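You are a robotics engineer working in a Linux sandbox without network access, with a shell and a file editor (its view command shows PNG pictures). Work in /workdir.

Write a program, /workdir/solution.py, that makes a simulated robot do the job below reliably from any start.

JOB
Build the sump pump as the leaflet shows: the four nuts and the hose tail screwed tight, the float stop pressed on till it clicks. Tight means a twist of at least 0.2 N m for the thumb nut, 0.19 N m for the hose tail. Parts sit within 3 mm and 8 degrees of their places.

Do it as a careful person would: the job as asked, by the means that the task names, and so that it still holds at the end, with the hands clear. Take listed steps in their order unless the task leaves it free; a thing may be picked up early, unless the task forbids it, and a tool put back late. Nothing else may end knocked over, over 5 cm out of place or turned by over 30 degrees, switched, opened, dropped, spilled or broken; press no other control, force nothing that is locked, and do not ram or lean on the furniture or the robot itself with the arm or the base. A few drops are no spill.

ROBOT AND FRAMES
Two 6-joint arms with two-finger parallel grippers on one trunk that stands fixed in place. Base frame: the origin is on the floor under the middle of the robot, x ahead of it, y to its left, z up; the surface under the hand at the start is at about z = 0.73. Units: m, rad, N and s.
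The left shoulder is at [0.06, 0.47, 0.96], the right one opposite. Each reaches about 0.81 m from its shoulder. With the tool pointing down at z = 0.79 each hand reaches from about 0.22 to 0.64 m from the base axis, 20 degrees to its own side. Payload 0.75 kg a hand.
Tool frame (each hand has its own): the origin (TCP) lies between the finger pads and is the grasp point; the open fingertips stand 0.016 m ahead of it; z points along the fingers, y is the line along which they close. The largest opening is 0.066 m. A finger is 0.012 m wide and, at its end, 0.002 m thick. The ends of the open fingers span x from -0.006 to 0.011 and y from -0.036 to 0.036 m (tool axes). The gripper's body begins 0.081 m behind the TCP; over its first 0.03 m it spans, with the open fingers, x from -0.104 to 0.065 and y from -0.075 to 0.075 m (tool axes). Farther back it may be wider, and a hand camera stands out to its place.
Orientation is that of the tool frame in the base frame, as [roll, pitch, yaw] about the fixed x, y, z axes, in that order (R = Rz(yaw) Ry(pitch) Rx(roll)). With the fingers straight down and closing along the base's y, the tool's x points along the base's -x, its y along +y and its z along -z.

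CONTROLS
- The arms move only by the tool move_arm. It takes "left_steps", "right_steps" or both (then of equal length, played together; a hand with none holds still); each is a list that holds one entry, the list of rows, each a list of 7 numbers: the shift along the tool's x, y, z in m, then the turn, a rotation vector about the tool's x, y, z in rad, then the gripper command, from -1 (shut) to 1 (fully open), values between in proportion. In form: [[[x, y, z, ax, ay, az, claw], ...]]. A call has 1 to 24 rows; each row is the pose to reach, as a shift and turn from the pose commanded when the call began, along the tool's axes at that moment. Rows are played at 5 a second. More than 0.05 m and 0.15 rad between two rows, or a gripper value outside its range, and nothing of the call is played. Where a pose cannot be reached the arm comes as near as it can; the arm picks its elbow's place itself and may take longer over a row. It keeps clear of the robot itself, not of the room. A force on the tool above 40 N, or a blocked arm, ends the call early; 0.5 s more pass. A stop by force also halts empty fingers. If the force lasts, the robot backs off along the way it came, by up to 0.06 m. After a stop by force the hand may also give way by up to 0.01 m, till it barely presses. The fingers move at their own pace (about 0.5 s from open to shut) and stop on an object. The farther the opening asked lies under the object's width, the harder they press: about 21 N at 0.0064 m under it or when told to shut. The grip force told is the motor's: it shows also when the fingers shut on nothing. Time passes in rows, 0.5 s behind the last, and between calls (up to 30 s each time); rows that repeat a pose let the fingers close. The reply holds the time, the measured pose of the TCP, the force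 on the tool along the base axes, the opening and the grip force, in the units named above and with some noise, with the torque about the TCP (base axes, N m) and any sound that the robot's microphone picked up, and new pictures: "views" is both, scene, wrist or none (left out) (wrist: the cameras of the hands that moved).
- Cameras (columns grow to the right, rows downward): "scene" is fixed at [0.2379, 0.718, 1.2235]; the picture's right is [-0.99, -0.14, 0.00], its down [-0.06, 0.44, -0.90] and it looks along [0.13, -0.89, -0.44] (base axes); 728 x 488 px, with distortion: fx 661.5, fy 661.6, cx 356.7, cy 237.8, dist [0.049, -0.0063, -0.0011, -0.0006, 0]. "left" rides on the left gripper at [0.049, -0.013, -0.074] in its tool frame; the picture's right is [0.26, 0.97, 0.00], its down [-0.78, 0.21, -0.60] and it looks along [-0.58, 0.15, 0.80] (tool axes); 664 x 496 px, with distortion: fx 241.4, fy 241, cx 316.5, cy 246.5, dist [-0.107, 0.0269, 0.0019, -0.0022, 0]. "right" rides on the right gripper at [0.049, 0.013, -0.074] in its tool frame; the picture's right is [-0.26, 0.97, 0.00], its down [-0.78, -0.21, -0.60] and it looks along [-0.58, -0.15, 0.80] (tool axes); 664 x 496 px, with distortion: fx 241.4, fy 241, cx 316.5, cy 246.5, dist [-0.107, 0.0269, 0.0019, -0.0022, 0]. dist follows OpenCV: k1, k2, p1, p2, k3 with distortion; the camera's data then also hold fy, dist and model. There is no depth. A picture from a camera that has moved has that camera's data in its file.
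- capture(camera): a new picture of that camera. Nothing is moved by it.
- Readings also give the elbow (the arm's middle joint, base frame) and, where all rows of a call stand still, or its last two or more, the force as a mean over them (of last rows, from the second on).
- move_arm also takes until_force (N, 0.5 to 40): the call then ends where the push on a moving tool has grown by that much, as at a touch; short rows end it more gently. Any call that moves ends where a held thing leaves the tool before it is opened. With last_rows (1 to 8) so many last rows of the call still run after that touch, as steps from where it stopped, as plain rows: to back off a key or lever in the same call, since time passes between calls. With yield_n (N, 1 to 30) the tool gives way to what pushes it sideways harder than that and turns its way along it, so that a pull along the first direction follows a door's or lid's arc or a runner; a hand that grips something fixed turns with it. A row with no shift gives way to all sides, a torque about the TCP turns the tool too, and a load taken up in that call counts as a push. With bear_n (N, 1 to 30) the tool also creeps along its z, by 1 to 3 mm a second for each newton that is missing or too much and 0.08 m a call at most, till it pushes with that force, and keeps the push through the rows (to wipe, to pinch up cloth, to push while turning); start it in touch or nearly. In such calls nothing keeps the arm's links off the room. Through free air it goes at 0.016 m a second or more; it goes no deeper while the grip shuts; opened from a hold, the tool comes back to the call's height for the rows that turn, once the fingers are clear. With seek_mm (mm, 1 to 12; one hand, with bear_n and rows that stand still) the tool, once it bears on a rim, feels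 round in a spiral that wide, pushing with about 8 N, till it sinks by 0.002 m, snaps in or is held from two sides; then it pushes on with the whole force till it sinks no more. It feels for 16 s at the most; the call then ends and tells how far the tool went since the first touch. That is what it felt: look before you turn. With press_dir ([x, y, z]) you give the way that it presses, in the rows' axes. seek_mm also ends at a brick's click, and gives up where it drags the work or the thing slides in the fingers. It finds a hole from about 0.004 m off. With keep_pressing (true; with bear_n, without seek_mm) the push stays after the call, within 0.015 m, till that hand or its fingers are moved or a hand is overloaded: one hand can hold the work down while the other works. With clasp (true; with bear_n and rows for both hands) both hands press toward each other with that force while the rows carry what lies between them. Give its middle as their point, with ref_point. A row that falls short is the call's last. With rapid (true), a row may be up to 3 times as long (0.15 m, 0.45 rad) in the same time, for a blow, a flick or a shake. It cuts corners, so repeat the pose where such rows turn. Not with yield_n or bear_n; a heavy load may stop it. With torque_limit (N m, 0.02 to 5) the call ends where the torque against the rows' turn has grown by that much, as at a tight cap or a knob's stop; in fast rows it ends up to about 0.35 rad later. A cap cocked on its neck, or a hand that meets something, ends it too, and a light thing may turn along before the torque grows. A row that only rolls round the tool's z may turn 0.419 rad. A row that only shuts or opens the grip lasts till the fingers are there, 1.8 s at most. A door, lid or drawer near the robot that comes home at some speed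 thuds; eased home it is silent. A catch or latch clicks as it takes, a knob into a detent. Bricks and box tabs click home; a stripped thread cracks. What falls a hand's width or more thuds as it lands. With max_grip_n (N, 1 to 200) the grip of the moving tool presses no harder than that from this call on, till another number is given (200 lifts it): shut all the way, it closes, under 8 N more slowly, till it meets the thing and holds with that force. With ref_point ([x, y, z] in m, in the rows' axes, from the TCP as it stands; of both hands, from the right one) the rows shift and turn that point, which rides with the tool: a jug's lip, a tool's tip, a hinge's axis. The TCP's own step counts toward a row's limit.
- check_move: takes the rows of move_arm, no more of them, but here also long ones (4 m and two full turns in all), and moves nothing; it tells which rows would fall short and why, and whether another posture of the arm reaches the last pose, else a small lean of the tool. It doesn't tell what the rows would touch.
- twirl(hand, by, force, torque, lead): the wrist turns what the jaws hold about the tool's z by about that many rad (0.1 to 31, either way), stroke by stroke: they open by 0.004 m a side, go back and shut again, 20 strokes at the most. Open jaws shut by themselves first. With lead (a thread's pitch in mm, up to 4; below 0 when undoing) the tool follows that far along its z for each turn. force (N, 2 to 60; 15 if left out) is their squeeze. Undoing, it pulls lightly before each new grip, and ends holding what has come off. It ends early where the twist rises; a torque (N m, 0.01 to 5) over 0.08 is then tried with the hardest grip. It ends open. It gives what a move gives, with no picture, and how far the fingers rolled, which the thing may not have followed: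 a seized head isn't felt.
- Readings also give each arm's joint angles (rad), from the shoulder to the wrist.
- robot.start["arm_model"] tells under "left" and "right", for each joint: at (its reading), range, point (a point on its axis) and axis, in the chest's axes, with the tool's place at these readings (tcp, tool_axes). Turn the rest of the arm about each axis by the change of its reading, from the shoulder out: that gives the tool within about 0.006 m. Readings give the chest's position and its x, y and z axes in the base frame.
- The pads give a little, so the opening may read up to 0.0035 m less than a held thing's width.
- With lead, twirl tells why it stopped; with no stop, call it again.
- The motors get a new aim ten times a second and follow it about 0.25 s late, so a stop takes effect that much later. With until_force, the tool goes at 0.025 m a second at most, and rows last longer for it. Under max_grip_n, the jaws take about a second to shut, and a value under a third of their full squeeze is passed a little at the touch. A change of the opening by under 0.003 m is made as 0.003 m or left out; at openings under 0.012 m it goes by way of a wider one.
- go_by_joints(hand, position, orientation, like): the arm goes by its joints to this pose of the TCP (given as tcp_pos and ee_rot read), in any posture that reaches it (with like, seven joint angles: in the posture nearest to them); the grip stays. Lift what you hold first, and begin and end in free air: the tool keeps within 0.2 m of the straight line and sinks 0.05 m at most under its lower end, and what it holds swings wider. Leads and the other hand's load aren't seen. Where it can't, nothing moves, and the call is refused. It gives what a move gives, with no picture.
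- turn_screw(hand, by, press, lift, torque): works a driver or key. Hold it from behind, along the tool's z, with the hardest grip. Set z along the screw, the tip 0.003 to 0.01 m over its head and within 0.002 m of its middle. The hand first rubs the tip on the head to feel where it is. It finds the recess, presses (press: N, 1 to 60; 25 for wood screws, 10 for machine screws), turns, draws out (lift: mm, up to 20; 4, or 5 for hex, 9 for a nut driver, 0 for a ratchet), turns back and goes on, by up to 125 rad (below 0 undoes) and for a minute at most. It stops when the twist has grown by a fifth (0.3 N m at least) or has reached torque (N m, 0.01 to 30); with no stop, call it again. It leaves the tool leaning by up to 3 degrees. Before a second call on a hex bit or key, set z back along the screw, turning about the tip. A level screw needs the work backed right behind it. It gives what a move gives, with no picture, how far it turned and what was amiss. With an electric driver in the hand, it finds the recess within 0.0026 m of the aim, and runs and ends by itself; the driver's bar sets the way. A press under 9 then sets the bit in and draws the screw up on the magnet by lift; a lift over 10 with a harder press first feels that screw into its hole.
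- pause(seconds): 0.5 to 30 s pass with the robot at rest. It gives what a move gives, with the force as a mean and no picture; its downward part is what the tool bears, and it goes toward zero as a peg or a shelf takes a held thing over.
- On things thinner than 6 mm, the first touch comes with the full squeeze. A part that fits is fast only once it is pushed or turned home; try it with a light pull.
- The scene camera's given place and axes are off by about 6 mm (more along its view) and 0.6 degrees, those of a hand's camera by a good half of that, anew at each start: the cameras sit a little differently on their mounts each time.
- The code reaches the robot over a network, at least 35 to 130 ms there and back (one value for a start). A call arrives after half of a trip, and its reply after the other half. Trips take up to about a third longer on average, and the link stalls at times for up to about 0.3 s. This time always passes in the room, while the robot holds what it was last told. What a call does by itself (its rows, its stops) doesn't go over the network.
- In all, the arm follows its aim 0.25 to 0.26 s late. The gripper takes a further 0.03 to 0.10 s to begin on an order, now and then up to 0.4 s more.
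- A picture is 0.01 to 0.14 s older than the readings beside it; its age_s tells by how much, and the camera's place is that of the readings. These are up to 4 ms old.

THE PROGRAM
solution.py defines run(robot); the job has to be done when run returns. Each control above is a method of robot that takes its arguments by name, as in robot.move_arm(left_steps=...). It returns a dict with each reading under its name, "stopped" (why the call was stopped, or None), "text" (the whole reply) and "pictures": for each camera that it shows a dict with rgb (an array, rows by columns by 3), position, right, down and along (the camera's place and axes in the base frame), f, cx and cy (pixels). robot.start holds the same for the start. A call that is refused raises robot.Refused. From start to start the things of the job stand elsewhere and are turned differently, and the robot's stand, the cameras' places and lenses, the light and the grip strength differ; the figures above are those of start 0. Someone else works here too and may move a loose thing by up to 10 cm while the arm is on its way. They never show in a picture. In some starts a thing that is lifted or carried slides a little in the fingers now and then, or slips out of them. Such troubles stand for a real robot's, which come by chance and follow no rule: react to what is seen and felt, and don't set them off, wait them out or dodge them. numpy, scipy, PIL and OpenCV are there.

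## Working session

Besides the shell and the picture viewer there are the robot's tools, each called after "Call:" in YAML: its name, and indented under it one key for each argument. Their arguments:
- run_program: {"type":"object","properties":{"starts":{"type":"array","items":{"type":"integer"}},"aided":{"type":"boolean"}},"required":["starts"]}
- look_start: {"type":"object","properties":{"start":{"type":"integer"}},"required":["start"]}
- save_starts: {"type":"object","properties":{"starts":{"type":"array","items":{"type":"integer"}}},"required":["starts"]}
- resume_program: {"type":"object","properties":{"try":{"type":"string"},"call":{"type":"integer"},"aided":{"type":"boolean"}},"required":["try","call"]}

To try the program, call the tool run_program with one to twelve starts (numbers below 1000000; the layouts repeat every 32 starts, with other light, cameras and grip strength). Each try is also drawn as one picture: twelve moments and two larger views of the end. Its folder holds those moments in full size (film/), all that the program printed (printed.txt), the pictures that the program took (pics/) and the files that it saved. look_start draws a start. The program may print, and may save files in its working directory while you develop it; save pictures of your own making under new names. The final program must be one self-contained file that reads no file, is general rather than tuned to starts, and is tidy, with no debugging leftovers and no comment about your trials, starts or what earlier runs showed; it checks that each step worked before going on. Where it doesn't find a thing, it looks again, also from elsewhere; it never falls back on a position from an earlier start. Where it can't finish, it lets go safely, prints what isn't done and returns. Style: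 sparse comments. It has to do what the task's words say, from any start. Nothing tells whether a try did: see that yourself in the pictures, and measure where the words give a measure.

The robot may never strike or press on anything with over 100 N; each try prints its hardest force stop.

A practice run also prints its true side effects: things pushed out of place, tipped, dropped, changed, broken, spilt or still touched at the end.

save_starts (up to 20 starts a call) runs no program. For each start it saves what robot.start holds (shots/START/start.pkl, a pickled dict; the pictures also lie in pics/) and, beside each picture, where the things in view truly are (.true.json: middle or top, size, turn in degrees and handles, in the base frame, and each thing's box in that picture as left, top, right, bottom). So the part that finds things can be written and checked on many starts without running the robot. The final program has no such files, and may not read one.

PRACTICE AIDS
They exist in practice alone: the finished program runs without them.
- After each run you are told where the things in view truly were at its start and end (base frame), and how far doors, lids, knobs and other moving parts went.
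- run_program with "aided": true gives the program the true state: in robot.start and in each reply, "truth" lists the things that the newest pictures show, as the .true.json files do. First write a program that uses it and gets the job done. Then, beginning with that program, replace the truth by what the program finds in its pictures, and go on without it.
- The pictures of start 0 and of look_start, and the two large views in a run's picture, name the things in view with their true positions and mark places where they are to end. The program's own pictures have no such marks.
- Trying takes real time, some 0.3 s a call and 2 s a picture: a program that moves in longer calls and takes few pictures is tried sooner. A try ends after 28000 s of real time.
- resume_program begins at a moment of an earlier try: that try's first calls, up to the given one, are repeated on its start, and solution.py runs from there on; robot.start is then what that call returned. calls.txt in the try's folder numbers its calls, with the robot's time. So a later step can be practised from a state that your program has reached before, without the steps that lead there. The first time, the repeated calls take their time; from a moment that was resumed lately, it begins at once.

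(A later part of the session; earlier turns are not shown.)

```bash
cd /workdir; cat src/d_kin.py src/e_hand.py
```

```text
# ---------------------------------------------------------------- kinematics

UPPER, CRANK, FORE, HAND = 0.30585, 0.19596, 0.3, 0.1997
LOW = np.array([-3.05, -1.81, 0.04, -3.05, -1.83, -3.05])
HIGH = np.array([3.05, 1.2217, 3.1, 3.05, 2.19, 3.05])
DOWN = np.diag([-1.0, 1, -1])


def links(shoulder, q):
    """The tool's pose, and a point on each joint's axis with that axis."""
    R0 = rot(Z * q[0])
    R2 = R0 @ rot(Y * (q[1] + q[2]))
    R3 = R2 @ rot(Z * q[3])
    R5 = R3 @ rot(Y * q[4]) @ rot(Z * q[5])
    elbow = shoulder + UPPER * R0 @ [np.sin(q[1] + CRANK), 0, np.cos(q[1] + CRANK)]
    wrist = elbow + FORE * R2[:, 2]
    points = np.array([shoulder, shoulder, elbow, wrist, wrist, wrist])
    axes = np.array([Z, R0[:, 1], R0[:, 1], R2[:, 2], R3[:, 1], R5[:, 2]])
    return pose(R5, wrist + HAND * R5[:, 2]), points, axes


def jacobian(shoulder, q, point):
    _, points, axes = links(shoulder, q)
    return np.c_[np.cross(axes, point - points), axes].T


def solve(shoulder, T):
    """The joint angles for a tool pose, elbow up; None where the arm is too short."""
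    w = T[:3, 3] - HAND * T[:3, 2] - shoulder
    c = (w @ w - UPPER ** 2 - FORE ** 2) / (2 * UPPER * FORE)
    if abs(c) >= 1:
        return None
    bend = np.arccos(c)
    lean = np.arctan2(np.hypot(w[0], w[1]), w[2]) - np.arctan2(FORE * np.sin(bend), UPPER + FORE * c)
    M = (rot(Z * heading(w)) @ rot(Y * (lean + bend))).T @ T[:3, :3]
    return np.array([heading(w), lean - CRANK, bend + CRANK, np.arctan2(M[1, 2], M[0, 2]),
                     np.arccos(np.clip(M[2, 2], -1, 1)), np.arctan2(M[2, 1], -M[2, 0])])


def reach(shoulder, T):
    """Joint angles for a tool pose that keep clear of the limits and of a straight elbow or wrist, or None."""
    q = solve(shoulder, T)
    if q is None or (q < LOW + 0.07).any() or (q > HIGH - [0.07, 0.0, 0.07, 0.07, 0.07, 0.07]).any():
        return None
    return q if q[2] > CRANK + 0.25 and q[4] > 0.25 else None


# ---------------------------------------------------------------- the hand

OPEN = 0.0661
# Cross-sections of a finger: z, x from, x to, y from, y to (mm, y counted from the pad).
FINGER = np.array([(16.2, -2.3, 7.7, 0, 1.8), (-25, -15.7, 16.4, 3.5, 18.5), (-38, -22, 19, 4.5, 23),
                   (-50, -28, 29, 5, 24), (-62, -29, 30, 6, 25), (-72, -22, 23, 7, 25)])


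def finger_corners(section, width, side):
    z, x0, x1, y0, y1 = section
    return np.array([(x, side * (width / MM / 2 + y), z) for x, y in ((x0, y0), (x1, y0), (x1, y1), (x0, y1))]) * MM


def finger_edges(width):
    shape = Shape()
    for side in (1, -1):
        tip, root = (finger_corners(s, width, side) / MM for s in FINGER[:2])
        shape.line(tip[0], tip[1]).line(tip[0], root[0]).line(tip[2], root[2])
    return shape


def finger_section(z):
    return [np.interp(-z, -FINGER[:, 0], v) for v in FINGER.T]


def finger_depth(view, tool, width):
    """For each pixel the depth at which it meets a finger, rather too near than too far."""
    depth, slices = np.full(view.rgb.shape[:2], 9.0, np.float32), []
    levels = np.r_[np.linspace(16.2, -25, 10), -31, -38, -44, -50, -56, -62, -72]
    for side, pair in itertools.product((1, -1), zip(levels, levels[1:])):
        P = np.vstack([finger_corners(finger_section(z), width, side) for z in pair])
        P = P[:, None, None] + np.linspace(0, 1, 4)[:, None] * (P[None, :, None] - P[:, None, None])
        Q = apply(inv(view.T) @ tool, P.reshape(-1, 3))
        slices.append((Q[:, 2].min(), cv2.convexHull(np.round(np.clip(view.lens(Q), -2000, 2000)).astype(np.int32))))
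    for near, hull in sorted(slices, key=lambda s: -s[0]):
        cv2.fillConvexPoly(depth, hull, near)
    depth[-45:] = 0
    return cv2.erode(depth, np.ones((5, 5), np.uint8))


@functools.cache
def hand_balls(millimetres):
    """Balls that cover the hand at an opening."""
    balls = []
    for z, side in itertools.product((16.2, 12, 8, 3, -2, -8, -15, -23, -31, -39, -48, -58, -70), (1, -1)):
        c = finger_corners(finger_section(z), millimetres * MM, side)
        for a, b in zip(c, np.roll(c, 1, 0)):
            n = int(norm(b - a) / (0.004 + (16 - z) * 8e-5)) + 1
            balls += [(*(a + (b - a) * k / n) / MM, 0) for k in range(n)]
    balls += [(x, y, -95, 15) for x in (-11, 11) for y in range(-64, 65, 16)]
    balls += [(0, 0, z, 33) for z in range(-115, -230, -20)]
    balls += [(x, y, -84, 14) for x in (32, 52) for y in (-13, 13)]
    balls += [(x, y, z, 18) for x, z in ((-50, -122), (-72, -118), (-92, -104), (-95, -125)) for y in (-14, 14)]
    return np.array(balls) * MM


class Arm:
    """One arm. Poses are true poses: joint offsets and the camera's mount are corrected, friction is led."""

    def __init__(self, robot, name):
        self.robot, self.name = robot, name
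        start, side = robot.start, 1 if name == 'left' else -1
        self.shoulder = np.array(start['chest position']) + (0.06, 0.47 * side, 0)
        self.signs = np.array([-side, 1, 1, -side, 1, -side])
        self.offsets = np.zeros(6)
        # Where each joint rests beside its command after a move backward and after a move forward.
        self.lag = np.array([[6, 33, 17, 3, 3, 6], [-6, 8, 1, -3, -1, -6]]) * 1e-3
        self.way = np.ones(6, int)
        self.opening, self.command, self.load = OPEN, None, None
        self.read(start)
        self.mount = inv(self.T) @ View(start['pictures'][name]).T

    @property
    def q(self):
        return self.reading + self.offsets

    @property
    def T(self):
        return links(self.shoulder, self.q)[0]

    def read(self, reply):
        q = np.array(reply[self.name + '_joint angles'])[[0, 1, 3, 4, 5, 6]] * self.signs
        T = links(self.shoulder, q)[0]
        R = Rotation.from_euler('xyz', reply[self.name + '_ee_rot']).as_matrix()
        weight = np.array([6.0] * 3 + [1.2] * 3)
        J = jacobian(self.shoulder, q, T[:3, 3]) * weight[:, None]
        error = np.r_[reply[self.name + '_tcp_pos'] - T[:3, 3], rotvec(R @ T[:3, :3].T)] * weight
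        self.reading = self.aim = q + np.linalg.solve(J.T @ J + np.eye(6), J.T @ error)
        self.width, self.reply = reply[self.name + '_grip_width'], reply

    def sync(self):
        """Make the commanded pose known again by naming it outright."""
        q = np.clip(self.reading - self.lag.mean(0), LOW + 0.01, HIGH - 0.01)
        T = links(self.shoulder, q)[0]
        self.read(self.robot.go_by_joints(hand=self.name, position=T[:3, 3].tolist(),
                                          orientation=Rotation.from_matrix(T[:3, :3]).as_euler('xyz').tolist()))
        self.command = T

    def play(self, path, opening=None, touching=False, **options):
        """Move through joint angles in one call or a few. Returns why it ended early, or None."""
        if self.command is None:
            self.sync()
        self.opening = self.opening if opening is None else np.clip(opening, 0, OPEN)
        aim, poses, moving = self.aim, [self.command], np.zeros(6, bool)
        for q in np.asarray(path) - self.offsets:
            far = abs(q - aim) > 0.0012
            self.way, aim, moving = np.where(far, q > aim, self.way), np.where(far, q, aim), moving | far
            order = q - np.where(moving | touching, self.lag[self.way, range(6)], self.lag.mean(0))
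            order[1:3] = min(order[1], HIGH[1] - 0.003), max(order[2], CRANK + 0.15)
            last, x = poses[-1], gap(poses[-1], links(self.shoulder, order)[0])
            n = int(max(norm(x[:3]) / 0.048, norm(x[3:]) / 0.145)) + 1
            poses += [last @ step(x * k / n) for k in range(1, n + 1)]
        for k in range(1, len(poses), 24):
            rows = [[*gap(self.command, T).tolist(), float(2 * self.opening / OPEN - 1)] for T in poses[k:k + 24]]
            reply = self.robot.move_arm(**{self.name + '_steps': [rows]}, **options)
            self.read(reply)
            self.command = poses[k:k + 24][-1]
            note(self, reply)  #D
            if reply['stopped'] or 'out of reach' in reply['text']:
                self.command = None
                return reply['stopped'] or 'out of reach'
        if touching:
            self.aim = aim
        else:
            error = np.clip(self.reading - q, -0.02, 0.02) * moving
            self.lag[self.way, range(6)] += 0.35 * error
            self.lag[1 - self.way, range(6)] += 0.15 * error

    def clasp(self, opening, **options):
        """Move only the fingers."""
        if self.command is None:
            self.sync()
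        self.opening = np.clip(opening, 0, OPEN)
        rows = [[0.0] * 6 + [float(2 * self.opening / OPEN - 1)]] * 2
        aim = self.aim
        self.read(self.robot.move_arm(**{self.name + '_steps': [rows]}, **options))
        note(self, self.reply)  #D
        self.aim = aim

    def line(self, T, start=None, pace=0.02):
        """Joint angles along a straight way to a pose; None if any of it is out of reach."""
        start = self.T if start is None else start
        x = gap(start, T)
        n = int(max(norm(x[:3]) / pace, norm(x[3:]) / (4 * pace))) + 1
        path = [solve(self.shoulder, start @ step(x * k / n)) for k in range(1, n + 1)]
        return None if any(q is None for q in path) else path

    def go(self, T, opening=None, pace=0.02, hold=0, **options):
        path = self.line(T, pace=pace)
        if path is None:
            raise Trouble(f'the {self.name} arm cannot reach a pose')
        return self.play(path + path[-1:] * hold, opening, **options)

    def follow(self, poses, opening=None, **options):
        path = [solve(self.shoulder, T) for T in poses]
        if any(q is None for q in path):
            raise Trouble(f'the {self.name} arm cannot reach a pose')
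        return self.play(path, opening, **options)

    def height(self, goal):
        """How far the load is above a pose, along that pose's axis."""
        return (inv(goal) @ self.T @ self.load.held)[2, 3]

    def settle(self, T, point=(0, 0, 0), within=0.0004, tries=5):
        """Go to a pose and correct until a point of the hand is there."""
        for _ in range(tries):
            self.go(T)
            if norm((apply(self.T, point) - apply(T, point)) * (1, 1, 0.4)) < within:
                break

    def balls(self, width=None):
        """Balls that cover the hand and what it holds."""
        balls = hand_balls(int(round((self.opening if width is None else width) / MM)))
        if self.load:
            skin = apply(self.load.held, self.load.kind.shape.skin())
            balls = np.vstack([hand_balls(int(self.width / MM)), np.c_[skin, np.zeros(len(skin))]])
        return balls

    def route(self, goal, things, margin=0.015):
        """A way for the joints that keeps the hand off the things, over higher and higher detours."""
        balls, ends = self.balls(), (self.q, goal)

        def room(q):
            return clearance(moved(links(self.shoulder, q)[0], balls), things, margin)

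        def raised(q, height):
            T = shift(Z * height) @ links(self.shoulder, q)[0]
            inward = unit((self.shoulder - T[:3, 3]) * (1, 1, 0))
            for back in np.arange(0, 0.2, 0.005):
                up = reach(self.shoulder, shift(inward * back) @ T)
                if up is not None:
                    return up
            return q

        spots = [(links(self.shoulder, q)[0][:3, 3], room(q) - 0.003) for q in ends]
        top = max(p[2] for p, _ in spots)
        best = (-np.inf, None)
        for height in (None, 0, 0.02, 0.05, 0.08, 0.12, 0.17):
            stops = [] if height is None else [raised(q, top + height - p[2]) for q, (p, _) in zip(ends, spots)]
            stops, path = [ends[0], *stops, ends[1]], []
            for a, b in zip(stops, stops[1:]):
                x = gap(links(self.shoulder, a)[0], links(self.shoulder, b)[0])
                n = int(max(norm(x[:3]) / 0.012, abs(b - a).max() / 0.06)) + 1
                path += [a + (b - a) * k / n for k in range(1, n + 1)]
            worst = 0
            for q in path:
                p = links(self.shoulder, q)[0][:3, 3]
                need = min(margin, *(gap0 + 0.15 * norm(p - p0) for p0, gap0 in spots))
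                worst = min(worst, room(q) - need)
                if worst < best[0]:
                    break
            best = max(best, (worst, path), key=lambda b: b[0])
            if worst == 0:
                break
        if best[0] < -0.01:
            raise Trouble(f'the {self.name} arm finds no free way')
        return best[1]

    def travel(self, T, things, opening=None, margin=0.015):
        goal = solve(self.shoulder, T)
        if goal is None:
            raise Trouble(f'the {self.name} arm cannot reach a pose')
        if opening is not None and opening > self.opening:
            self.opening = opening
        path = self.route(goal, things, margin)
        n = len(path)
        rows = [path[k] for k in range(n) if k < 1 or k >= n - 2 or (n - k) % 2 == 0]
        if self.play(rows + path[-1:], opening):
            raise Trouble(f'the {self.name} arm was stopped on its way')

    def viewpoint(self, point, things, distance, along=-Z, margin=0.02, spins=range(0, 360, 20), spot=(0, -0.5)):
        """The handiest tool pose that shows a point above the fingers from about this direction, or None."""
        ray = self.mount[:3, :3] @ unit([*spot, 1])
        out = unit((point - self.shoulder) * (1, 1, 0))
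        q0, options = self.q, []
        for lean, spin in itertools.product((0, 0.15, 0.3, 0.5, 0.75), spins):
            v = unit(along + lean * out)
            R = rot(v * spin * DEG) @ rot(swing(-Z, v)) @ rot(Z * heading(out)) @ DOWN @ rot(swing(ray, Z))
            T = pose(R, point - v * distance - R @ self.mount[:3, 3])
            q = reach(self.shoulder, T)
            if q is not None:
                options.append((5 * lean + 0.3 * abs(q - q0).max() + 0.3 * abs(q[3]), T))
        for _, T in sorted(options, key=lambda o: o[0]):
            if clearance(moved(T, self.balls()), things) > margin:
                return T

    def picture(self):
        view = View(self.robot.capture(camera=self.name)['pictures'][self.name], self.T @ self.mount)
        view.arm, view.reading, view.width = self, self.reading, self.width
        view.free = finger_depth(view, self.T, self.width)
        return view

    def find_fingers(self, view):
        """Correct the camera's mount by where the fingertips show."""
        bare = copy.copy(view)
        bare.T, bare.free = self.mount, np.full_like(view.free, 9)
        shape, sigma = finger_edges(view.width), [0.005] * 3 + [0.004] * 3
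        best = max((fit([bare], shape, shift(d), sigma, (12, 8, 5, 3, 2, 1, 1), np.eye(4))
                    for d in np.vstack([np.zeros(3), np.eye(3), -np.eye(3)]) * 0.005), key=lambda f: f.score)
        if best.score > 0.7:
            self.mount = inv(best.T) @ self.mount
        return best.score > 0.7
```

```bash
cd /workdir; cat src/f_parts.py src/g_scene.py src/h_bench.py
```

```text
# ---------------------------------------------------------------- the pump's parts

TABLE, BOARD, PLATE = 0.730, 0.742, 0.754
STUDS = [(47, 47), (-47, 47), (-47, -47), (47, -47)]
ROD, OUTLET = (-98, 0), (88, 0)
TIP = np.array([2.7, 0, 16.2]) * MM
TILTS = (0, 12, -12, 24, -24, 36, -36, 48, -48, 60, -60, 75, -75, 90, -90, 110, -110, 135, -135)


def foot_shape():
    s = Shape().block((-5, 0), (120, 68), -12, 0).frame((-5, 0), (119.4, 67.4), -0.8, 0.5)
    s.frame((0, -56), (30.2, 6.1), 0.1).frame((90, -34), (18.1, 6.1), 0.1)
    s.tube(24.6, 0, 17.2, 4.4).ring(24.6, 17.2).ring(4.4, 17.2)
    for at in STUDS:
        s.drum(7.8, 0, 17.2, at=at).drum(2.7, 17.2, 59.5, at=at, ends=(0, 0)).ring(2, 60.7, at)
    s.drum(9, 0, 7, at=ROD).drum(4, 7, 82, at=ROD, ends=(0, 0.5)).drum(2.8, 82, 92, at=ROD, ends=(0, 1))
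    return s


def add_lugs(s, radius, height, bore, half, rib):
    for at in STUDS:
        yaw = heading(at)
        R = rot(Z * yaw)
        s.drum(radius, 0, height, bore, at, ends=(0.4, 1)).block((R @ (46, 0, 0))[:2], (14, half), 0, rib, yaw)
        for y, (z, w) in itertools.product((half, -half), ((0.5, 0.4), (rib, 1))):
            s.line(R @ (37, y, z), R @ (57, y, z), w)
    return s


def casing_shape():
    s = Shape().tube(36, 0, 23.6, 30).tube(36, 0, 19.1, 24.8).tube(36, 0, 3, 14.8).wall(36, 0, 23.6).ring(36, 1, w=0.4)
    s.ring(36, 23.6).ring(29.9, 23.6).ring(24.8, 19.1).ring(14.8, 3).ring(29.9, 19.1, w=0.4).ring(24.8, 3, w=0.4)
    s.tube(18, 0, 33, 10.3, OUTLET).wall(18, 0, 33, OUTLET).drum(15.8, 33, 43.7, 10.3, OUTLET, ends=(0, 1))
    s.block((53, 0), (19, 11.8), 0, 15.3)
    for y, z in itertools.product((11.8, -11.8), (1, 15.3)):
        s.line((36, y, z), (72, y, z), 0.5)
    return add_lugs(s, 8.9, 23.9, 3.4, 4, 20.9)


def motor_shape():
    s = Shape().drum(35.8, 0, 6, ends=(0.4, 0.7)).drum(28.9, 6, 62, ends=(1, 0)).drum(28.9, 62, 73.6, ends=(1, 0.7))
    return add_lugs(s.tube(25, 0, 77.9).ring(25, 77.9, w=0.7).ring(9, 78), 10.8, 5.8, 3.5, 8.2, 5.8)


def grip(width, z, at=(0, 0), azimuth=0, cost=0.0):
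    """Where the fingertips take a part: they close along its y, turned by the azimuth (mm, degrees)."""
    return pose(rot(Z * azimuth * DEG), np.array([*at, z]) * MM), width * MM, cost


class Kind:
    """A sort of part. Its origin is the middle of its underside; a round one may be turned about its z at will."""

    def __init__(self, name, shape, grips, round=True):
        self.name, self.shape, self.round = name, shape, round
        low, high = shape.bounds()
        self.height, self.radius = high[2], abs(np.r_[low[:2], high[:2]]).max()
        shape.middle = Z * self.height / 2
        self.grips = grips

    def shown(self, held):
        """The share of its edges that the hand's camera sees in front of the fingers; 0 if it is too near."""
        eye = apply(inv(held), (0.049, 0, -0.074))
        P, _, weight, _ = self.shape.outline(eye, 0.006)
        x, y, z = (apply(held, P) - (0.049, 0, -0.074)).T
        seen = (x > -0.46 * z) & (x < 0.15 * z) & (abs(y) < 1.1 * z) & ~self.shape.hides(eye, P)
        return weight @ seen / weight.sum() * (self.shape.distance(eye[None])[0] > 0.035)

    def grasps(self):
        """Poses of the part in the hand, with the width between the fingers and a cost, the cheapest first."""
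        grasps = []
        for (G, width, cost), tilt in itertools.product(self.grips, TILTS if self.round else TILTS[:9]):
            tool = G @ pose(rot(Y * tilt * DEG) @ DOWN) @ shift(-TIP)
            shown = 1 if self.round else self.shown(inv(tool))
            balls = moved(tool, hand_balls(round(width / MM) + 2))
            if shown > 0.15 and clearance(balls, [(self.shape, np.eye(4))]) > 0:
                grasps.append((inv(tool), width, cost + abs(tilt) / 40 + 2 * max(0, 1 - shown / 0.3)))
        return sorted(grasps, key=lambda g: g[2])


class Part:
    def __init__(self, kind, T):
        self.kind, self.T, self.held, self.fitted = kind, T, None, False

    @property
    def body(self):
        return self.kind.shape, self.T

    @property
    def middle(self):
        return apply(self.T, self.kind.shape.middle)


FOOT = Kind('pump foot', foot_shape(), [], round=False)
SHAFT = Kind('ceramic shaft', Shape().drum(4, 0, 74, ends=(0.5, 0.5)), [grip(8, 52)])
SCREEN = Kind('inlet screen', Shape().drum(28.9, 0, 17, 27.1, ends=(0.5, 1)), [grip(57.8, 7)])
BUSH = Kind('thrust bush', Shape().drum(8.4, 0, 9, 5.2, ends=(0.5, 1)), [grip(16.8, 3.5)])
CASING = Kind('pump casing', casing_shape(),
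              [grip(8, 10, np.multiply(at, 0.7), heading(at) / DEG) for at in STUDS]
              + [grip(11.2, 11, at, a + flip, 0.2) for at, a in (((0, 30.4), 0), ((0, -30.4), 0), ((-30.4, 0), 90))
                 for flip in (0, 180)]
              + [grip(17.8, 13, at, heading(at) / DEG + a, 0.2) for at in STUDS for a in (0, 25, -25, 50, -50)]
              + [grip(36, 22, OUTLET, a, 0.4) for a in (0, 30, -30, 60, -60)], round=False)
IMPELLER = Kind('impeller', Shape().tube(22, 0, 9).ring(22, 2).drum(12.45, 14.6, 43.7, 4.2).tube(12, 0, 15),
                [grip(24.9, 28), grip(24.9, 35, cost=0.3)])
SEAL = Kind('casing seal', Shape().drum(29.5, 1, 4, 24.5), [grip(5, 1, (0, 27)), grip(5, 1, (0, -27))])
MOTOR = Kind('pump motor', motor_shape(), [grip(57.8, 48, azimuth=a) for a in range(0, 360, 15)], round=False)
WASHER = Kind('stud washer', Shape().tube(8.9, 0, 2, 3.5).ring(8.9, 2).ring(3.55, 2).ring(8.9, 0, w=0.3),
              [grip(17.8, -0.5)])
NUT = Kind('thumb nut', Shape().drum(12.75, 4, 14, 3.2, ends=(0.7, 1)).tube(7, 0, 4, 3.2), [grip(25.5, 7)])
VALVE = Kind('check valve', Shape().tube(9.7, 0, 3).ring(9.7, 2.7).drum(4.8, 3, 33.8, ends=(0.3, 0.7)),
             [grip(9.6, 26)])
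TAIL = Kind('hose tail', Shape().drum(20.5, 0, 17.3, ends=(0.7, 1)).drum(11.3, 17.3, 48.2, 7.75, ends=(0.5, 1)),
            [grip(41, 7), grip(22.6, 30, cost=0.5)])
FLOAT = Kind('switch float', Shape().drum(21, 4.5, 31).tube(16, 0, 36.2, 4.6).ring(16, 36.2).ring(6.35, 36.2),
             [grip(42, 17), grip(42, 26, cost=0.3)])
STOP = Kind('float stop', Shape().drum(8.9, 0, 13.6, ends=(0.7, 0.5)).tube(7, 0, 15.8).ring(7, 15.8, w=0.7),
            [grip(17.8, 6)])


# ---------------------------------------------------------------- finding things

class Plan:
    """A picture redrawn as seen from straight above, true to scale at one height."""

    def __init__(self, view, z, pitch, slant=50 * DEG):
        eye = view.T[:3, 3]
        half = (eye[2] - z) * np.tan(slant)
        self.z, self.pitch, self.corner = z, pitch, eye[:2] - half
        u = np.arange(0, 2 * half, pitch)
        P = np.stack([*np.meshgrid(u + self.corner[0], u + self.corner[1]), np.full((len(u), len(u)), z)], -1)
        Q = apply(inv(view.T), P)
        uv = view.lens(Q).astype(np.float32)
        self.seen = view.shows(uv) & (Q[..., 2] > 0.02) & (np.linalg.norm(P[..., :2] - eye[:2], axis=-1) < half)
        self.rgb = cv2.remap(view.tone, uv, None, cv2.INTER_LINEAR)

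    def point(self, row, column):
        return np.array([*(self.corner + np.array([column, row]) * self.pitch), self.z])


def foot_guesses(view):
    """Poses at which a dark plate with the foot's two white labels might lie."""
    plan = Plan(view, PLATE, 0.003, 58 * DEG)
    tone = np.log(plan.rgb + 20)
    dark = -tone.mean(-1) - 0.7 * (tone[..., 0] - tone[..., 2])
    dark = ((dark - dark[plan.seen].mean()) * plan.seen).astype(np.float32)
    u, v = np.meshgrid(*[np.arange(-50, 51) * 3.0] * 2)
    guesses = []
    for yaw in np.arange(0, 360, 6) * DEG:
        x, y = u * np.cos(yaw) + v * np.sin(yaw), v * np.cos(yaw) - u * np.sin(yaw)

        def inside(at, half):
            return np.maximum(abs(x - at[0]) - half[0], abs(y - at[1]) - half[1])
        edge = inside((-5, 0), (120, 68))
        label = np.minimum(inside((0, -56), (30, 6)), inside((90, -34), (18, 6)))
        parts = (edge < 0) & (edge > -15) & (label > 0), (edge > 0) & (edge < 15), (label > 2) & (label < 7), label < 0
        kernel = sum(w * m / m.sum() for w, m in zip((1, -1, 0.6, -0.6), parts))
        match = cv2.filter2D(dark, -1, kernel.astype(np.float32), borderType=cv2.BORDER_CONSTANT)
        guesses.append((match.max(), pose(rot(Z * yaw), plan.point(*np.unravel_index(match.argmax(), match.shape)))))
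    return sorted(guesses, key=lambda g: -g[0])[:3]


def calibrate(arms, foot, sights):
    """Joint offsets of both arms and the foot's pose that agree best with sights (view, foot in camera, cov)."""
    roots = [np.linalg.cholesky(np.linalg.inv(4 * cov + np.diag([0.0003] * 3 + [0.002] * 3) ** 2)).T
             for _, _, cov in sights]
    sigma = np.array([0.1, 0.1, 0.001, 0.004, 0.004, 1] + [0.01, 0.01, 0.015, 0.04, 0.04, 0.04] * 2)
    level = pose(rot(Z * heading(foot[:3, 0])), [*foot[:2, 3], PLATE])

    def errors(x):
        offsets = dict(zip(arms, x[6:].reshape(2, 6)))
        F = level @ step(x[:6])
        return np.concatenate([x / sigma] + [
            root @ gap(F, links(v.arm.shoulder, v.reading + offsets[v.arm])[0] @ v.arm.mount @ seen)
            for (v, seen, _), root in zip(sights, roots)])

    x = np.concatenate([np.zeros(6)] + [arm.offsets for arm in arms])
    x = least_squares(errors, x, x_scale=sigma, loss='soft_l1', f_scale=2, max_nfev=12).x
    for arm, offsets in zip(arms, x[6:].reshape(2, 6)):
        arm.offsets = offsets
    log('calib', len(sights), x[:6] * 1e3, x[6:] / DEG, 'rms', float(errors(x)[18:].std()))  #D
    return level @ step(x[:6])


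def refresh(view):
    view.T = links(view.arm.shoulder, view.reading + view.arm.offsets)[0] @ view.arm.mount


# ---------------------------------------------------------------- the bench

ROOM = (Shape().block((450, 0), (400, 900), 0, BOARD / MM).block((0, 0), (190, 900), 0, 835)
        .tube(90, 0, 1000, at=(60, 470)).tube(90, 0, 1000, at=(60, -470)), np.eye(4))


class Bench:
    """The two arms and what is known about the things in front of them."""

    def __init__(self, robot):
        self.robot = robot
        self.arms = [Arm(robot, 'right'), Arm(robot, 'left')]
        self.foot, self.sights, self.parts, self.fixtures = None, [], [], []
        self.leaflet = self.leaflet_at(0.66)
        self.unknown = [(Shape().block((450, 0), (400, 900), 0, 850), np.eye(4))]

    @staticmethod
    def leaflet_at(x, y=0.0, yaw=0.0):
        return Shape().block((100, 0), (100, 900), -50, 320), pose(rot(Z * yaw) @ rot(Y * 0.4), (x, y, TABLE))

    def bodies(self, *but):
        return [p.body for p in self.parts if p.held is None and p not in but] + self.fixtures

    def things(self, *but):
        return [ROOM, self.leaflet] + self.unknown + self.bodies(*but)

    def use(self, arm):
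        """Get the other arm out of this one's way."""
        for other in self.arms:
            if other is not arm:
                self.park(other)
        return arm

    def park(self, arm):
        T = pose(DOWN, arm.shoulder + (0.27, 0, 0.02))
        if norm(arm.T[:3, 3] - T[:3, 3]) > 0.03:
            arm.travel(T, self.things())

    def look(self, arm, point, distance, along=-Z, **options):
        T = arm.viewpoint(point, self.things(), distance, along, **options)
        if T is not None:
            self.use(arm).travel(T, self.things())
            return arm.picture()

    def nearest(self, point):
        return min(self.arms, key=lambda arm: norm(point - arm.shoulder))

    def sight_foot(self, view):
        """Find the foot in a picture and improve the arms' calibration by it."""
        known = self.foot is not None and any(v.arm is view.arm for v, _, _ in self.sights)
        starts = [self.foot.T] if known else [T for _, T in foot_guesses(view)]
        best = max((fit([view], FOOT.shape, T, [0.02] * 3 + [0.06] * 3, (8, 6, 4, 2, 1, 1)) for T in starts),
                   key=lambda f: f.score)
        log('foot', view.arm.name, best.score, best.count)  #D
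        if best.score > 0.55 and best.count > 170:
            if self.foot is None:
                self.foot = Part(FOOT, best.T)
                self.foot.fitted = True
                self.parts.append(self.foot)
            self.sights.append((view, inv(view.T) @ best.T, best.cov))
            self.foot.T = calibrate(self.arms, self.foot.T, self.sights)
            return True

    def calibrate(self):
        for arm in self.arms:
            spots = [(0.42, -0.08), (0.42, 0.04), (0.42, -0.22), (0.32, -0.08), (0.52, -0.08), (0.42, 0.2)]
            view, fingers, foot = arm.picture(), False, False
            for spot in spots:
                if view:
                    fingers = fingers or arm.find_fingers(view)
                    refresh(view)
                    foot = foot or (fingers and self.sight_foot(view))
                if foot:
                    break
                view = self.look(arm, np.array([*spot, PLATE]), 0.3)
            else:
                raise Trouble('the pump foot was not found')
            centre = self.foot.T[:3, 3]
            out = unit((centre - arm.shoulder) * (1, 1, 0))
            for spin, along in ((0, 0.5 * out), (90, 0.5 * np.cross(Z, out)), (150, 0 * out), (-90, 0.4 * out)):
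                view = self.look(arm, centre, 0.24, along - Z, spins=(spin, spin - 30, spin + 30))
                if view:
                    self.sight_foot(view)

    def survey(self):
        views = []
        for k, y in enumerate((0.32, 0.12, -0.1, -0.31, -0.52)):
            for x in (0.29, 0.44, 0.59)[::1 if k % 2 else -1]:
                point = np.array([x, y, BOARD])
                views.append(self.look(self.nearest(point), point, 0.25))
        return [v for v in views if v]
```

```bash
cd /workdir; cat src/j_handling.py dev/hooks.py dev/put1.py dev/seed0.py dev/offline.py dev/lib.py dev/fits.py solution.py
```

```text
# ---------------------------------------------------------------- taking and setting down

SPINS = np.arange(0, 360, 15) * DEG


def spun(T, a):
    return T @ pose(rot(Z * a))


def lifted(T, height):
    return shift(Z * height) @ T


class Handler(Bench):
    """Takes parts and sets them down."""

    def stance(self, arm, part, T, held, width, rise, things):
        """The best tool pose for a part at a pose, with its cost and the opening; None if there is none."""
        options = []
        for spin in SPINS if part.kind.round else [0]:
            tool = spun(T, spin) @ inv(held)
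            if tool[2, 2] > -0.1:
                continue
            q, above = reach(arm.shoulder, tool), reach(arm.shoulder, lifted(tool, rise))
            if q is not None and above is not None:
                strain = 2 * max(0, 0.75 - min(q[2], above[2])) + 0.15 * abs(q[3]) + 0.4 * max(0, abs(q[5]) - 2)
                options.append((strain + abs(tool[2, 1]) + 0.05 * abs(q[5]), tool))
        best = None
        for strain, tool in sorted(options, key=lambda o: o[0]):
            if best and strain >= best[0]:
                break
            for extra, cost in ((0.014, 0), (0.008, 0.3)):
                opening = min(width + extra, OPEN)
                balls = moved(tool, hand_balls(int(opening / MM)))
                away = np.linalg.norm(balls[:, :3] - apply(tool, TIP), axis=1) - opening / 2
                balls[:, 3] += np.clip(0.08 * away, 0, 0.006)
                room = min(clearance(balls + (0, 0, h, 0), things + [(part.kind.shape, T)], 0.006)
                           for h in (0, 0.012, 0.03))
                cost += strain + 250 * max(0, 0.004 - room)
                if room > -0.001 and (best is None or cost < best[0]):
                    best = cost, tool, opening
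        return best

    def plan(self, part, T, goal, rise, arms=None):
        """The best way to move a part from one pose to another in one grasp: cost, arm, pose in the hand, stances."""
        best, things = None, self.things(part)
        for held, width, cost in part.kind.grasps:
            for arm in arms or self.arms:
                if best and cost >= best[0]:
                    return best
                take = self.stance(arm, part, T, held, width, 0.04, things)
                put = take and self.stance(arm, part, goal, held, width, rise, things)
                if put and (best is None or cost + take[0] + put[0] < best[0]):
                    best = cost + take[0] + put[0], arm, held, width, take, put
        return best

    def spots(self, part, R, height=0.0):
        """Free places on the board for a part turned this way."""
        skin = part.kind.shape.skin() @ R.T
        balls = np.c_[skin, np.zeros(len(skin))]
        for x, y in itertools.product(np.arange(-0.12, 0.121, 0.03), np.arange(-0.36, 0.361, 0.03)):
            p = apply(self.board, (x, y, 0)) + Z * height
            if clearance(balls + (*p, 0), self.bodies(part) + [self.leaflet]) > 0.012:
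                yield pose(R, p)

    def relay(self, part, goal, rise):
        """A place to set a part down from which it can be brought to its goal, with the plan to get it there."""
        yaws = [0] if part.kind.round else SPINS[::2]
        spots = [T for yaw in yaws for T in self.spots(part, rot(Z * yaw))]
        best = None
        for T in sorted(spots, key=lambda T: max(norm(T[:3, 3] - arm.shoulder) for arm in self.arms))[:150:3]:
            first = self.plan(part, part.T, T, 0.03)
            second = first and self.plan(part, T, goal, rise)
            if second and (best is None or first[0] + second[0] < best[0]):
                best = first[0] + second[0], T, first
        return best

    def occluders(self, view, part):
        eye, p = view.T[:3, 3], part.middle
        out = []
        for shape, T in self.bodies(part) + [(a.load.kind.shape, a.T @ a.load.held) for a in self.arms
                                             if a.load and a.load is not part]:
            lo, hi = shape.bounds()
            c = apply(T, (lo + hi) / 2)
            u = np.clip((c - eye) @ (p - eye) / norm(p - eye) ** 2, 0, 1)
            if norm(eye + u * (p - eye) - c) < norm(hi - lo) / 2 + 1.3 * part.kind.radius + part.kind.height / 2:
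                out.append((shape, T))
        return out

    def see(self, view, part, T, spread, lean=0.02, height=None):
        """Fit a part near a pose; spread is how far off it may be."""
        kind = part.kind
        sigma = [spread, spread, height or spread, lean, lean, 0.002 if kind.round else lean]
        others = self.occluders(view, part)
        pixels = spread * view.f[0] / norm(apply(T, kind.shape.middle) - view.T[:3, 3])
        spreads = [s for s in (6, 4, 2.5) if s < 1.5 * pixels] + [1.5, 1, 1]
        found = None
        for ring in range(3):
            offsets = [rot(Z * a) @ X * spread * ring for a in np.linspace(0, 2 * np.pi, 6 * ring + 2)[2:]] or [0 * X]
            fits = [fit([view], kind.shape, shift(d) @ T, sigma, spreads, T, others) for d in offsets]
            found = max(fits + [found] * bool(found), key=lambda f: f.score * min(1, f.count / 30))
            if found.score > 0.62 and (ring or pixels < 4 or found.count > 200):
                break
        shot(view, kind, found, others)  #D
        log('  see', kind.name, found.score, int(found.count), gap(T, found.T)[:3] / MM, gap(T, found.T)[3:] / DEG, truly(kind, found.T))  #D
        return found

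    def take(self, part, arm, held, width, tool, opening):
        self.use(arm).travel(lifted(tool, 0.045), self.things(), opening)
        arm.go(lifted(tool, 0.045))
        T = tool @ held
        for height, spread in ((0.02, 0.005), (0, 0.0015)):
            found = self.see(arm.picture(), part, T, spread)
            T = part.T = found.T
            tool = T @ inv(held)
            arm.go(lifted(tool, height), pace=0.006)
            arm.settle(lifted(tool, height), TIP, within=0.0007, tries=3)
        log('at', gap(tool, arm.T)[:3] / MM)  #D
        arm.clasp(0)
        part.held, arm.load = inv(arm.T) @ T, part
        log('grip', arm.width / MM, width / MM, arm.reply[arm.name + '_grip_force'])  #D
        arm.go(lifted(arm.T, 0.03), pace=0.005)
        self.see_load(arm, arm.picture(), 0.0015, 0.06)

    def see_load(self, arm, view, spread=0.001, lean=0.03):
        part = arm.load
        part.T = arm.T @ part.held
        found = self.see(view, part, part.T, spread, lean)
        part.T, part.held = found.T, inv(arm.T) @ found.T
        return found

    def release(self, arm, opening, rise=0.045):
        part = arm.load
        part.T = arm.T @ part.held
        arm.clasp(opening)
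        part.held = arm.load = None
        arm.go(lifted(arm.T, rise), pace=0.008)

    def lower(self, arm, goal, floor, stride, force=0.0045):
        """Lower the load along the goal's axis to a height over the goal; False if it is held up on the way."""
        tool, axis = goal @ inv(arm.load.held), goal[:3, 2]
        aim = arm.height(goal)
        while aim > floor:
            aim = max(aim - stride, floor)
            arm.go(shift(axis * aim) @ tool, pace=0.002, touching=True)
            log('  lower', aim / MM, gap(goal, arm.T @ arm.load.held)[:3] / MM, arm.reply[arm.name + '_wrist_force'])  #D
            if arm.height(goal) > aim + force:
                return False
        return arm.height(goal) < floor + 0.003

    def wiggle(self, arm, goal, radius, press=0.0035):
        """Circle with the load while it presses lightly; True if it sinks."""
        before, poses = arm.height(goal), []
        for k in range(24):
            r = radius * min((k + 1) / 12, (23 - k) / 3, 1)
            poses.append(goal @ shift((r * np.cos(0.8 * k), r * np.sin(0.8 * k), before - press)) @ inv(arm.load.held))
        arm.follow(poses, touching=True)
        log('  wiggle', radius / MM, gap(goal, arm.T @ arm.load.held)[:3] / MM, arm.reply[arm.name + '_wrist_force'])  #D
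        return arm.height(goal) < before - 0.0015
import time as _time
_LOG=[None]; _T0=_time.time()
def log(*a):
    if _LOG[0] is None: _LOG[0]=open('log.txt','w')
    r=_ROBOT[0]
    f=lambda x: (np.array2string(x,precision=1,suppress_small=True,max_line_width=300,separator=',').replace(' ','') if isinstance(x,np.ndarray) else f'{x:.2f}' if isinstance(x,float) else str(x))
    print(f'[{r.calls if r else 0}]',*map(f,a),file=_LOG[0],flush=True)
_ROBOT=[None]
def note(arm,reply):
    ex=[l for l in reply['text'].split('\n') if not l.startswith(('left_','right_','chest','t:','left joints','right joints','left:','right:')) and l.strip()]
    if ex or reply['stopped']: log('   !!',arm.name,reply['stopped'],ex)
def devrobot(robot):
    r=Rec(robot); _ROBOT[0]=r; return r
_SH=[0]
def shot(view,kind,found,others=()):
    if _ROBOT[0] is None: return
    os.makedirs('fits',exist_ok=True); _SH[0]+=1
    try: Image.fromarray(overlay(view,[(kind.shape,found.T)],s=330,pad=25,others=others,gain=1.5)).save(f"fits/{_ROBOT[0].calls:04d}_{_SH[0]:03d}_{kind.name.split()[-1]}.jpg",quality=88)
    except Exception as e: log('shot failed',e)
KINDS={k.name:k for k in list(globals().values()) if isinstance(k,Kind)}
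class _P(pickle.Pickler):
    def persistent_id(s,o):
        if isinstance(o,Kind): return 'K'+o.name
        if isinstance(o,Rec): return 'robot'
        if isinstance(o,View): return 'view'
        if isinstance(o,type) and o.__name__ in globals() and globals()[o.__name__] is o and o.__module__ not in('builtins',) and not o.__module__.startswith(('numpy','scipy')): return 'C'+o.__name__
def checkpoint(b,tag):
    r=_ROBOT[0]; log('checkpoint',tag,'call',r.calls)
    st={k:v for k,v in b.__dict__.items()}
    with open(f'ck_{tag}.pkl','wb') as f: _P(f).dump((r.calls,st))
def restore(cls,robot,path):
    r=devrobot(robot)
    class U(pickle.Unpickler):
        def persistent_load(s,p): return r if p=='robot' else None if p=='view' else KINDS[p[1:]] if p[0]=='K' else globals()[p[1:]]
    r.calls,st=U(open(path,'rb')).load(); b=cls.__new__(cls); b.__dict__.update(st); return b

def truly(kind,T):
    r=_ROBOT[0]
    if r is None or not r.truth: return ''
    lo,hi=kind.shape.bounds(); m=apply(T,(lo+hi)/2); c=[t for t in r.truth if t['name']==kind.name]
    if not c: return ''
    t=min(c,key=lambda t:norm(m-t['centre'])); d=(m-t['centre'])*1e3
    return f"| err {d[0]:.1f},{d[1]:.1f},{d[2]:.1f} tilt {angle(T[:3,2],Z)/DEG:.1f}/{t['tilt']}"
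exec(open('/workdir/dev/xarm.py').read()); exec(open('/workdir/dev/seed0.py').read())
def fetch(b,part,base,home,clear):
    goal=base.T@home; pl=b.plan(part,part.T,goal,clear+.015)
    if pl is None:
        t=time.time(); c,T,(cost,arm,held,width,take,put)=b.relay(part,goal,clear+.015)
        log('relay',c,T[:3,3]*1e3,cost,arm.name,angle(held[:3,2],-Z)/DEG,take[0],put[0],time.time()-t)
        b.take(part,arm,held,width,*take[1:]); T=put[1]@held
        arm.travel(lifted(T,.03)@inv(part.held),b.things()); b.see_load(arm,arm.picture()); arm.settle(lifted(T,.008)@inv(part.held),within=.001); b.lower(arm,T,-.008,.004); b.release(arm,put[2])
        part.T=b.see(arm.picture(),part,part.T,.003).T
        pl=b.plan(part,part.T,goal,clear+.015)
    cost,arm,held,width,take,put=pl
    log('plan',part.kind.name,cost,arm.name,angle(held[:3,2],-Z)/DEG,take[0],put[0])
    b.take(part,arm,held,width,*take[1:])
    return arm,inv(base.T)@put[1]@held,put[2]
def move_foot(b,T):
    D=T@inv(b.foot.T)
    for p in b.parts:
        if p.fitted: p.T=D@p.T
def look_base(b,v,base,sp):
    f=b.see(v,b.foot,b.foot.T,sp)
    if f.score>.5 and f.count>60: move_foot(b,f.T)
    if base.kind is SHAFT:
        f=max((fit([v],SHAFT.shape,b.foot.T@shift(Z*.004)@pose(rot(d)),[.0004,.0004,.0005,.05,.05,.002],(3,2,1,1),b.foot.T@shift(Z*.004),b.occluders(v,base)) for d in [0*X]+[rot(Z*a)@X*.04 for a in SPINS[::4]]),key=lambda f:f.score)
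        log('  shaft',f.score,f.count,gap(b.foot.T,f.T)[3:]/DEG); shot(v,SHAFT,f,b.occluders(v,base))
        if f.count>20: base.T=f.T
    elif base is not b.foot: base.T=b.see(v,base,base.T,.001).T
def put(b,part,base,home,entry,clear=None,release=True,peek=0,floor=-.005):
    clear=clear or entry
    arm,home,opening=fetch(b,part,base,home,clear)
    tool=base.T@shift(Z*(clear+.015))@home@inv(part.held)
    arm.travel(shift(-unit(tool[:3,0]*(1,1,0))*peek)@tool,b.things())
    for h,sp in((clear+.008,.004),(entry+.004,.001)):
        v=arm.picture(); b.see_load(arm,v); look_base(b,v,base,sp)
        arm.settle(base.T@shift(Z*h)@home@inv(part.held),part.held[:3,3],tries=2)
    arm.settle(base.T@shift(Z*(entry+.002))@home@inv(part.held),part.held[:3,3],tries=3); goal=base.T@home
    log('  start',gap(goal,arm.T@part.held)[:3]/MM,gap(goal,arm.T@part.held)[3:]/DEG)
    for r in (.0015,.003,.003,None):
        ok=b.lower(arm,goal,max(entry-.01,floor),.003) and b.lower(arm,goal,floor,.006)
        if arm.height(goal)<.002 or r is None: break
        b.wiggle(arm,goal,r)
    left=arm.height(goal); v=arm.picture(); b.see_load(arm,v)
    if not release or left>.004: checkpoint(b,'held'); assert not release; return arm
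    arm.go(arm.T,touching=True); b.release(arm,opening); part.fitted=True
    v=arm.picture(); look_base(b,v,b.foot,.001); part.T=b.see(v,part,part.T,.002).T
    log('RESULT',part.kind.name,left/MM,(inv(b.foot.T)@part.T)[:3,3]/MM,angle(part.T[:3,2],Z)/DEG)
    checkpoint(b,part.kind.name.split()[-1])
def fitted(b,k): return [p for p in b.parts if p.kind is k and p.fitted][0]
def seed(b):
    things=pickle.load(open('/workdir/runs/017_start0/data.pkl','rb'))['things']
    things+=[dict(name='thumb nut',centre=[.504,-.325,.749]),dict(name='thumb nut',centre=[.585,-.257,.749])]
    for t in things:
        k=KINDS['float stop' if t['name']=='stop' else t['name']]
        if k is FOOT: continue
        R=rot(Z*t.get('yaw',0)*DEG); p=np.array([*t['centre'][:2],t.get('foot_top_z',[BOARD])[0]])
        if k is CASING: p-=R@[.025,0,0]
        b.parts.append(Part(k,pose(R,p)))
        if k is SHAFT: b.fixtures.append((Shape().tube(10.7,0,11.3,4.4),shift(p)))
    b.unknown=[]
def get(b,k): return [p for p in b.parts if p.kind is k and not p.fitted][0]
exec(open('/workdir/dev/put1.py').read())
def log(*a):
    f=lambda x: (np.array2string(x,precision=1,suppress_small=True,max_line_width=300,separator=',').replace(' ','') if isinstance(x,np.ndarray) else f'{x:.2f}' if isinstance(x,float) else str(x))
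    print(*map(f,a))
def thaw(path,cls=None):
    class U(pickle.Unpickler):
        def persistent_load(s,p): return None if p in('robot','view') else KINDS[p[1:]] if p[0]=='K' else globals()[p[1:]]
    _,st=U(open(path,'rb')).load(); cls=cls or Handler; b=cls.__new__(cls); b.__dict__.update(st); return b
def tilt(h): return round(np.arctan2(-h[0,2],-h[2,2])/DEG)
import glob,json,pickle,sys,os,time
from PIL import Image,ImageDraw
for _f in sorted(glob.glob('/workdir/src/*.py')): exec(compile(open(_f).read(),_f,'exec'))
sys.path.insert(0,'/workdir/dev')
from mont import mont,zoom
np.set_printoptions(precision=2,suppress=True,linewidth=200)
def loadpic(path):
    p=json.load(open(path.replace('.png','.json'))); p['rgb']=np.array(Image.open(path).convert('RGB')); return p
def load(path): 
    v=View(loadpic(path)); v.path=path; return v
def overlay(view,items,box=None,s=3,gain=1.3,pad=12,others=()):
    E=[Edges(view,sh,T,4,others) for sh,T in items]
    if box is None:
        uv=np.concatenate([e.uv for e in E]+[view.project(items[0][1][:3,3])[None]]); box=(*np.maximum(uv.min(0)-pad,0).astype(int),*np.minimum(uv.max(0)+pad,view.size).astype(int))
    box=tuple(int(b) for b in box)
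    if s is None or s>20: s=max(1,int((s or 400)/max(box[2]-box[0],box[3]-box[1])))
    im=zoom(view.rgb,box,s,None,gain,step=1000); d=ImageDraw.Draw(im)
    for e in E:
        for (u,v),q,w in zip((e.uv+.5-box[:2])*s,e.support(),e.weight):
            if w>0.05: d.rectangle([u-.5,v-.5,u+.5,v+.5],fill=(0,255,0) if q>.4 else (255,0,255))
    return np.array(im)
def refine(make,g,obs,free,sigma,iters=8,spreads=None,gs=2.,verbose=True,tie=None):
    """obs: list of [view,T]; g dict of geometry"""
    g0=dict(g); g=dict(g)
    for it in range(iters):
        s=(spreads or [2,1.5,1.2,1,1,.8,.8,.8,.8,.8,.8,.8])[it]
        sh=make(**g); var=[make(**{**g,k:g[k]+1e-4}) for k in free]
        n=len(free)+6*len(obs); H=np.zeros((n,n)); b=np.zeros(n); sc=[]
        for i,(v,T) in enumerate(obs):
            e=Edges(v,sh,T,int(2.5*s+2)); C=inv(v.T)@T; eye=inv(C)[:3,3]; sp=3.0*norm(eye-sh.middle)/v.f[0]
            J=np.zeros((len(e.P),n))
            for j,u in enumerate(var):
                P=u.outline(eye,sp)[0]
                if len(P)==len(sh.outline(eye,sp)[0]): J[:,j]=((P[e.index]-e.P)*e.J[:,:3]).sum(1)/1e-4
            o=len(free)+6*i; J[:,o:o+6]=e.J
            d,sure=e.match(np.zeros(len(e.P)),s); w=e.weight*sure
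            H+=J.T@(J*w[:,None]); b+=J.T@(w*d); H[o:o+6,o:o+6]+=np.diag(np.asarray(sigma)**-2.); sc.append(e.weight@e.support()/e.weight.sum())
        if tie is not None:
            m=len(obs); G=np.concatenate([gap(obs[0][1],T) for v,T in obs]); W=np.kron(np.eye(m)-1/m,np.diag(np.asarray(tie)**-2.)); o=len(free); H[o:,o:]+=W; b[o:]-=W@G
        for j,k in enumerate(free): H[j,j]+=gs**-2; b[j]-=(g[k]-g0[k])*gs**-2
        x=np.linalg.solve(H,b)
        for j,k in enumerate(free): g[k]+=x[j]
        for i,o in enumerate(obs): o[1]=o[1]@step(x[len(free)+6*i:][:6])
    if verbose:
        sd=np.sqrt(np.diag(np.linalg.inv(H))); print(', '.join(f'{k}={g[k]:.2f}({sd[j]:.2f})' for j,k in enumerate(free))); print('scores',np.array(sc))
    return g
def dark_fingers(v):
    m=np.ones(v.rgb.shape[:2],np.uint8)
    poly=[[(0,345),(241,217),(255,236),(225,430),(200,496),(0,496)],[(386,180),(664,204),(664,496),(500,496),(495,420),(387,208)],[(0,470),(664,455),(664,496),(0,496)]]
    if 'left' in v.path: poly=[[(0,215),(241,187),(240,218),(135,450),(130,496),(0,496)],[(391,240),(401,226),(664,352),(664,496),(440,496),(420,430)],[(0,455),(664,470),(664,496),(0,496)]]
    for p in poly: cv2.fillPoly(m,[np.array(p)],0)
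    v.free=cv2.erode(m,np.ones((7,7),np.uint8)); return v
import sys,glob
sys.path.insert(0,'/workdir/dev')
from PIL import Image,ImageDraw
run=glob.glob(f'/workdir/runs/{sys.argv[1]}*')[0]; a,b=int(sys.argv[2]),int(sys.argv[3]); S=int(sys.argv[4]) if len(sys.argv)>4 else 220; pat=sys.argv[5] if len(sys.argv)>5 else ''
F=[f for f in sorted(glob.glob(run+'/fits/*')) if a<=int(f.split('/')[-1][:4])<=b and pat in f.split('/')[-1]][:30]; cols=min(len(F),1320//S)
m=Image.new('RGB',(S*cols,S*((len(F)+cols-1)//cols)))
for k,f in enumerate(F):
    i=Image.open(f); s=S/max(i.size); i=i.resize((int(i.width*s),int(i.height*s)),Image.LANCZOS); ImageDraw.Draw(i).text((2,2),f.split('/')[-1][:-4],fill=(0,255,255)); m.paste(i,(k%cols*S,k//cols*S))
m.save('/tmp/m.png')
exec(open('/workdir/dev/put1.py').read())
def run(robot):
    b=restore(Handler,robot,'/workdir/runs/025_start0/ck_impeller.pkl'); p=get(b,SEAL); arm=b.arms[0]
    for k,(g,tilt,roll,ws) in enumerate(((grip(59,-1),0,0,(.055,.05)),(grip(59,-1),0,0,(.045,)),(grip(5,0,(0,27)),0,0,(0,)),(grip(5,0,(0,27)),0,-12,(0,)))):
        held=inv(g[0]@pose(rot(X*roll*DEG)@rot(Y*tilt*DEG)@DOWN)@shift(-TIP)); c,tool,op=b.stance(arm,p,p.T,held,g[1],.04,b.things(p)); log('---',k,c)
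        arm.travel(lifted(tool,.04),b.things(),op); T=tool@held
        for h,sp in((.015,.005),(0,.0015)):
            T=p.T=b.see(arm.picture(),p,T,sp).T; tool=T@inv(held); arm.go(lifted(tool,h),pace=.006); arm.settle(lifted(tool,h),TIP,.0007,3)
        for w in ws:
            arm.clasp(w); log('w',arm.width*1e3,arm.reply['right_grip_force']); b.see(arm.picture(),p,T,.001)
        p.held=inv(arm.T)@T; arm.load=p; at=arm.T; arm.go(lifted(at,.025),pace=.005); log('w',arm.width*1e3,arm.reply['right_grip_force']); h=p.held; b.see_load(arm,arm.picture(),.002,.1); p.held=h
        arm.go(at,pace=.005); b.release(arm,op); p.T=T
```

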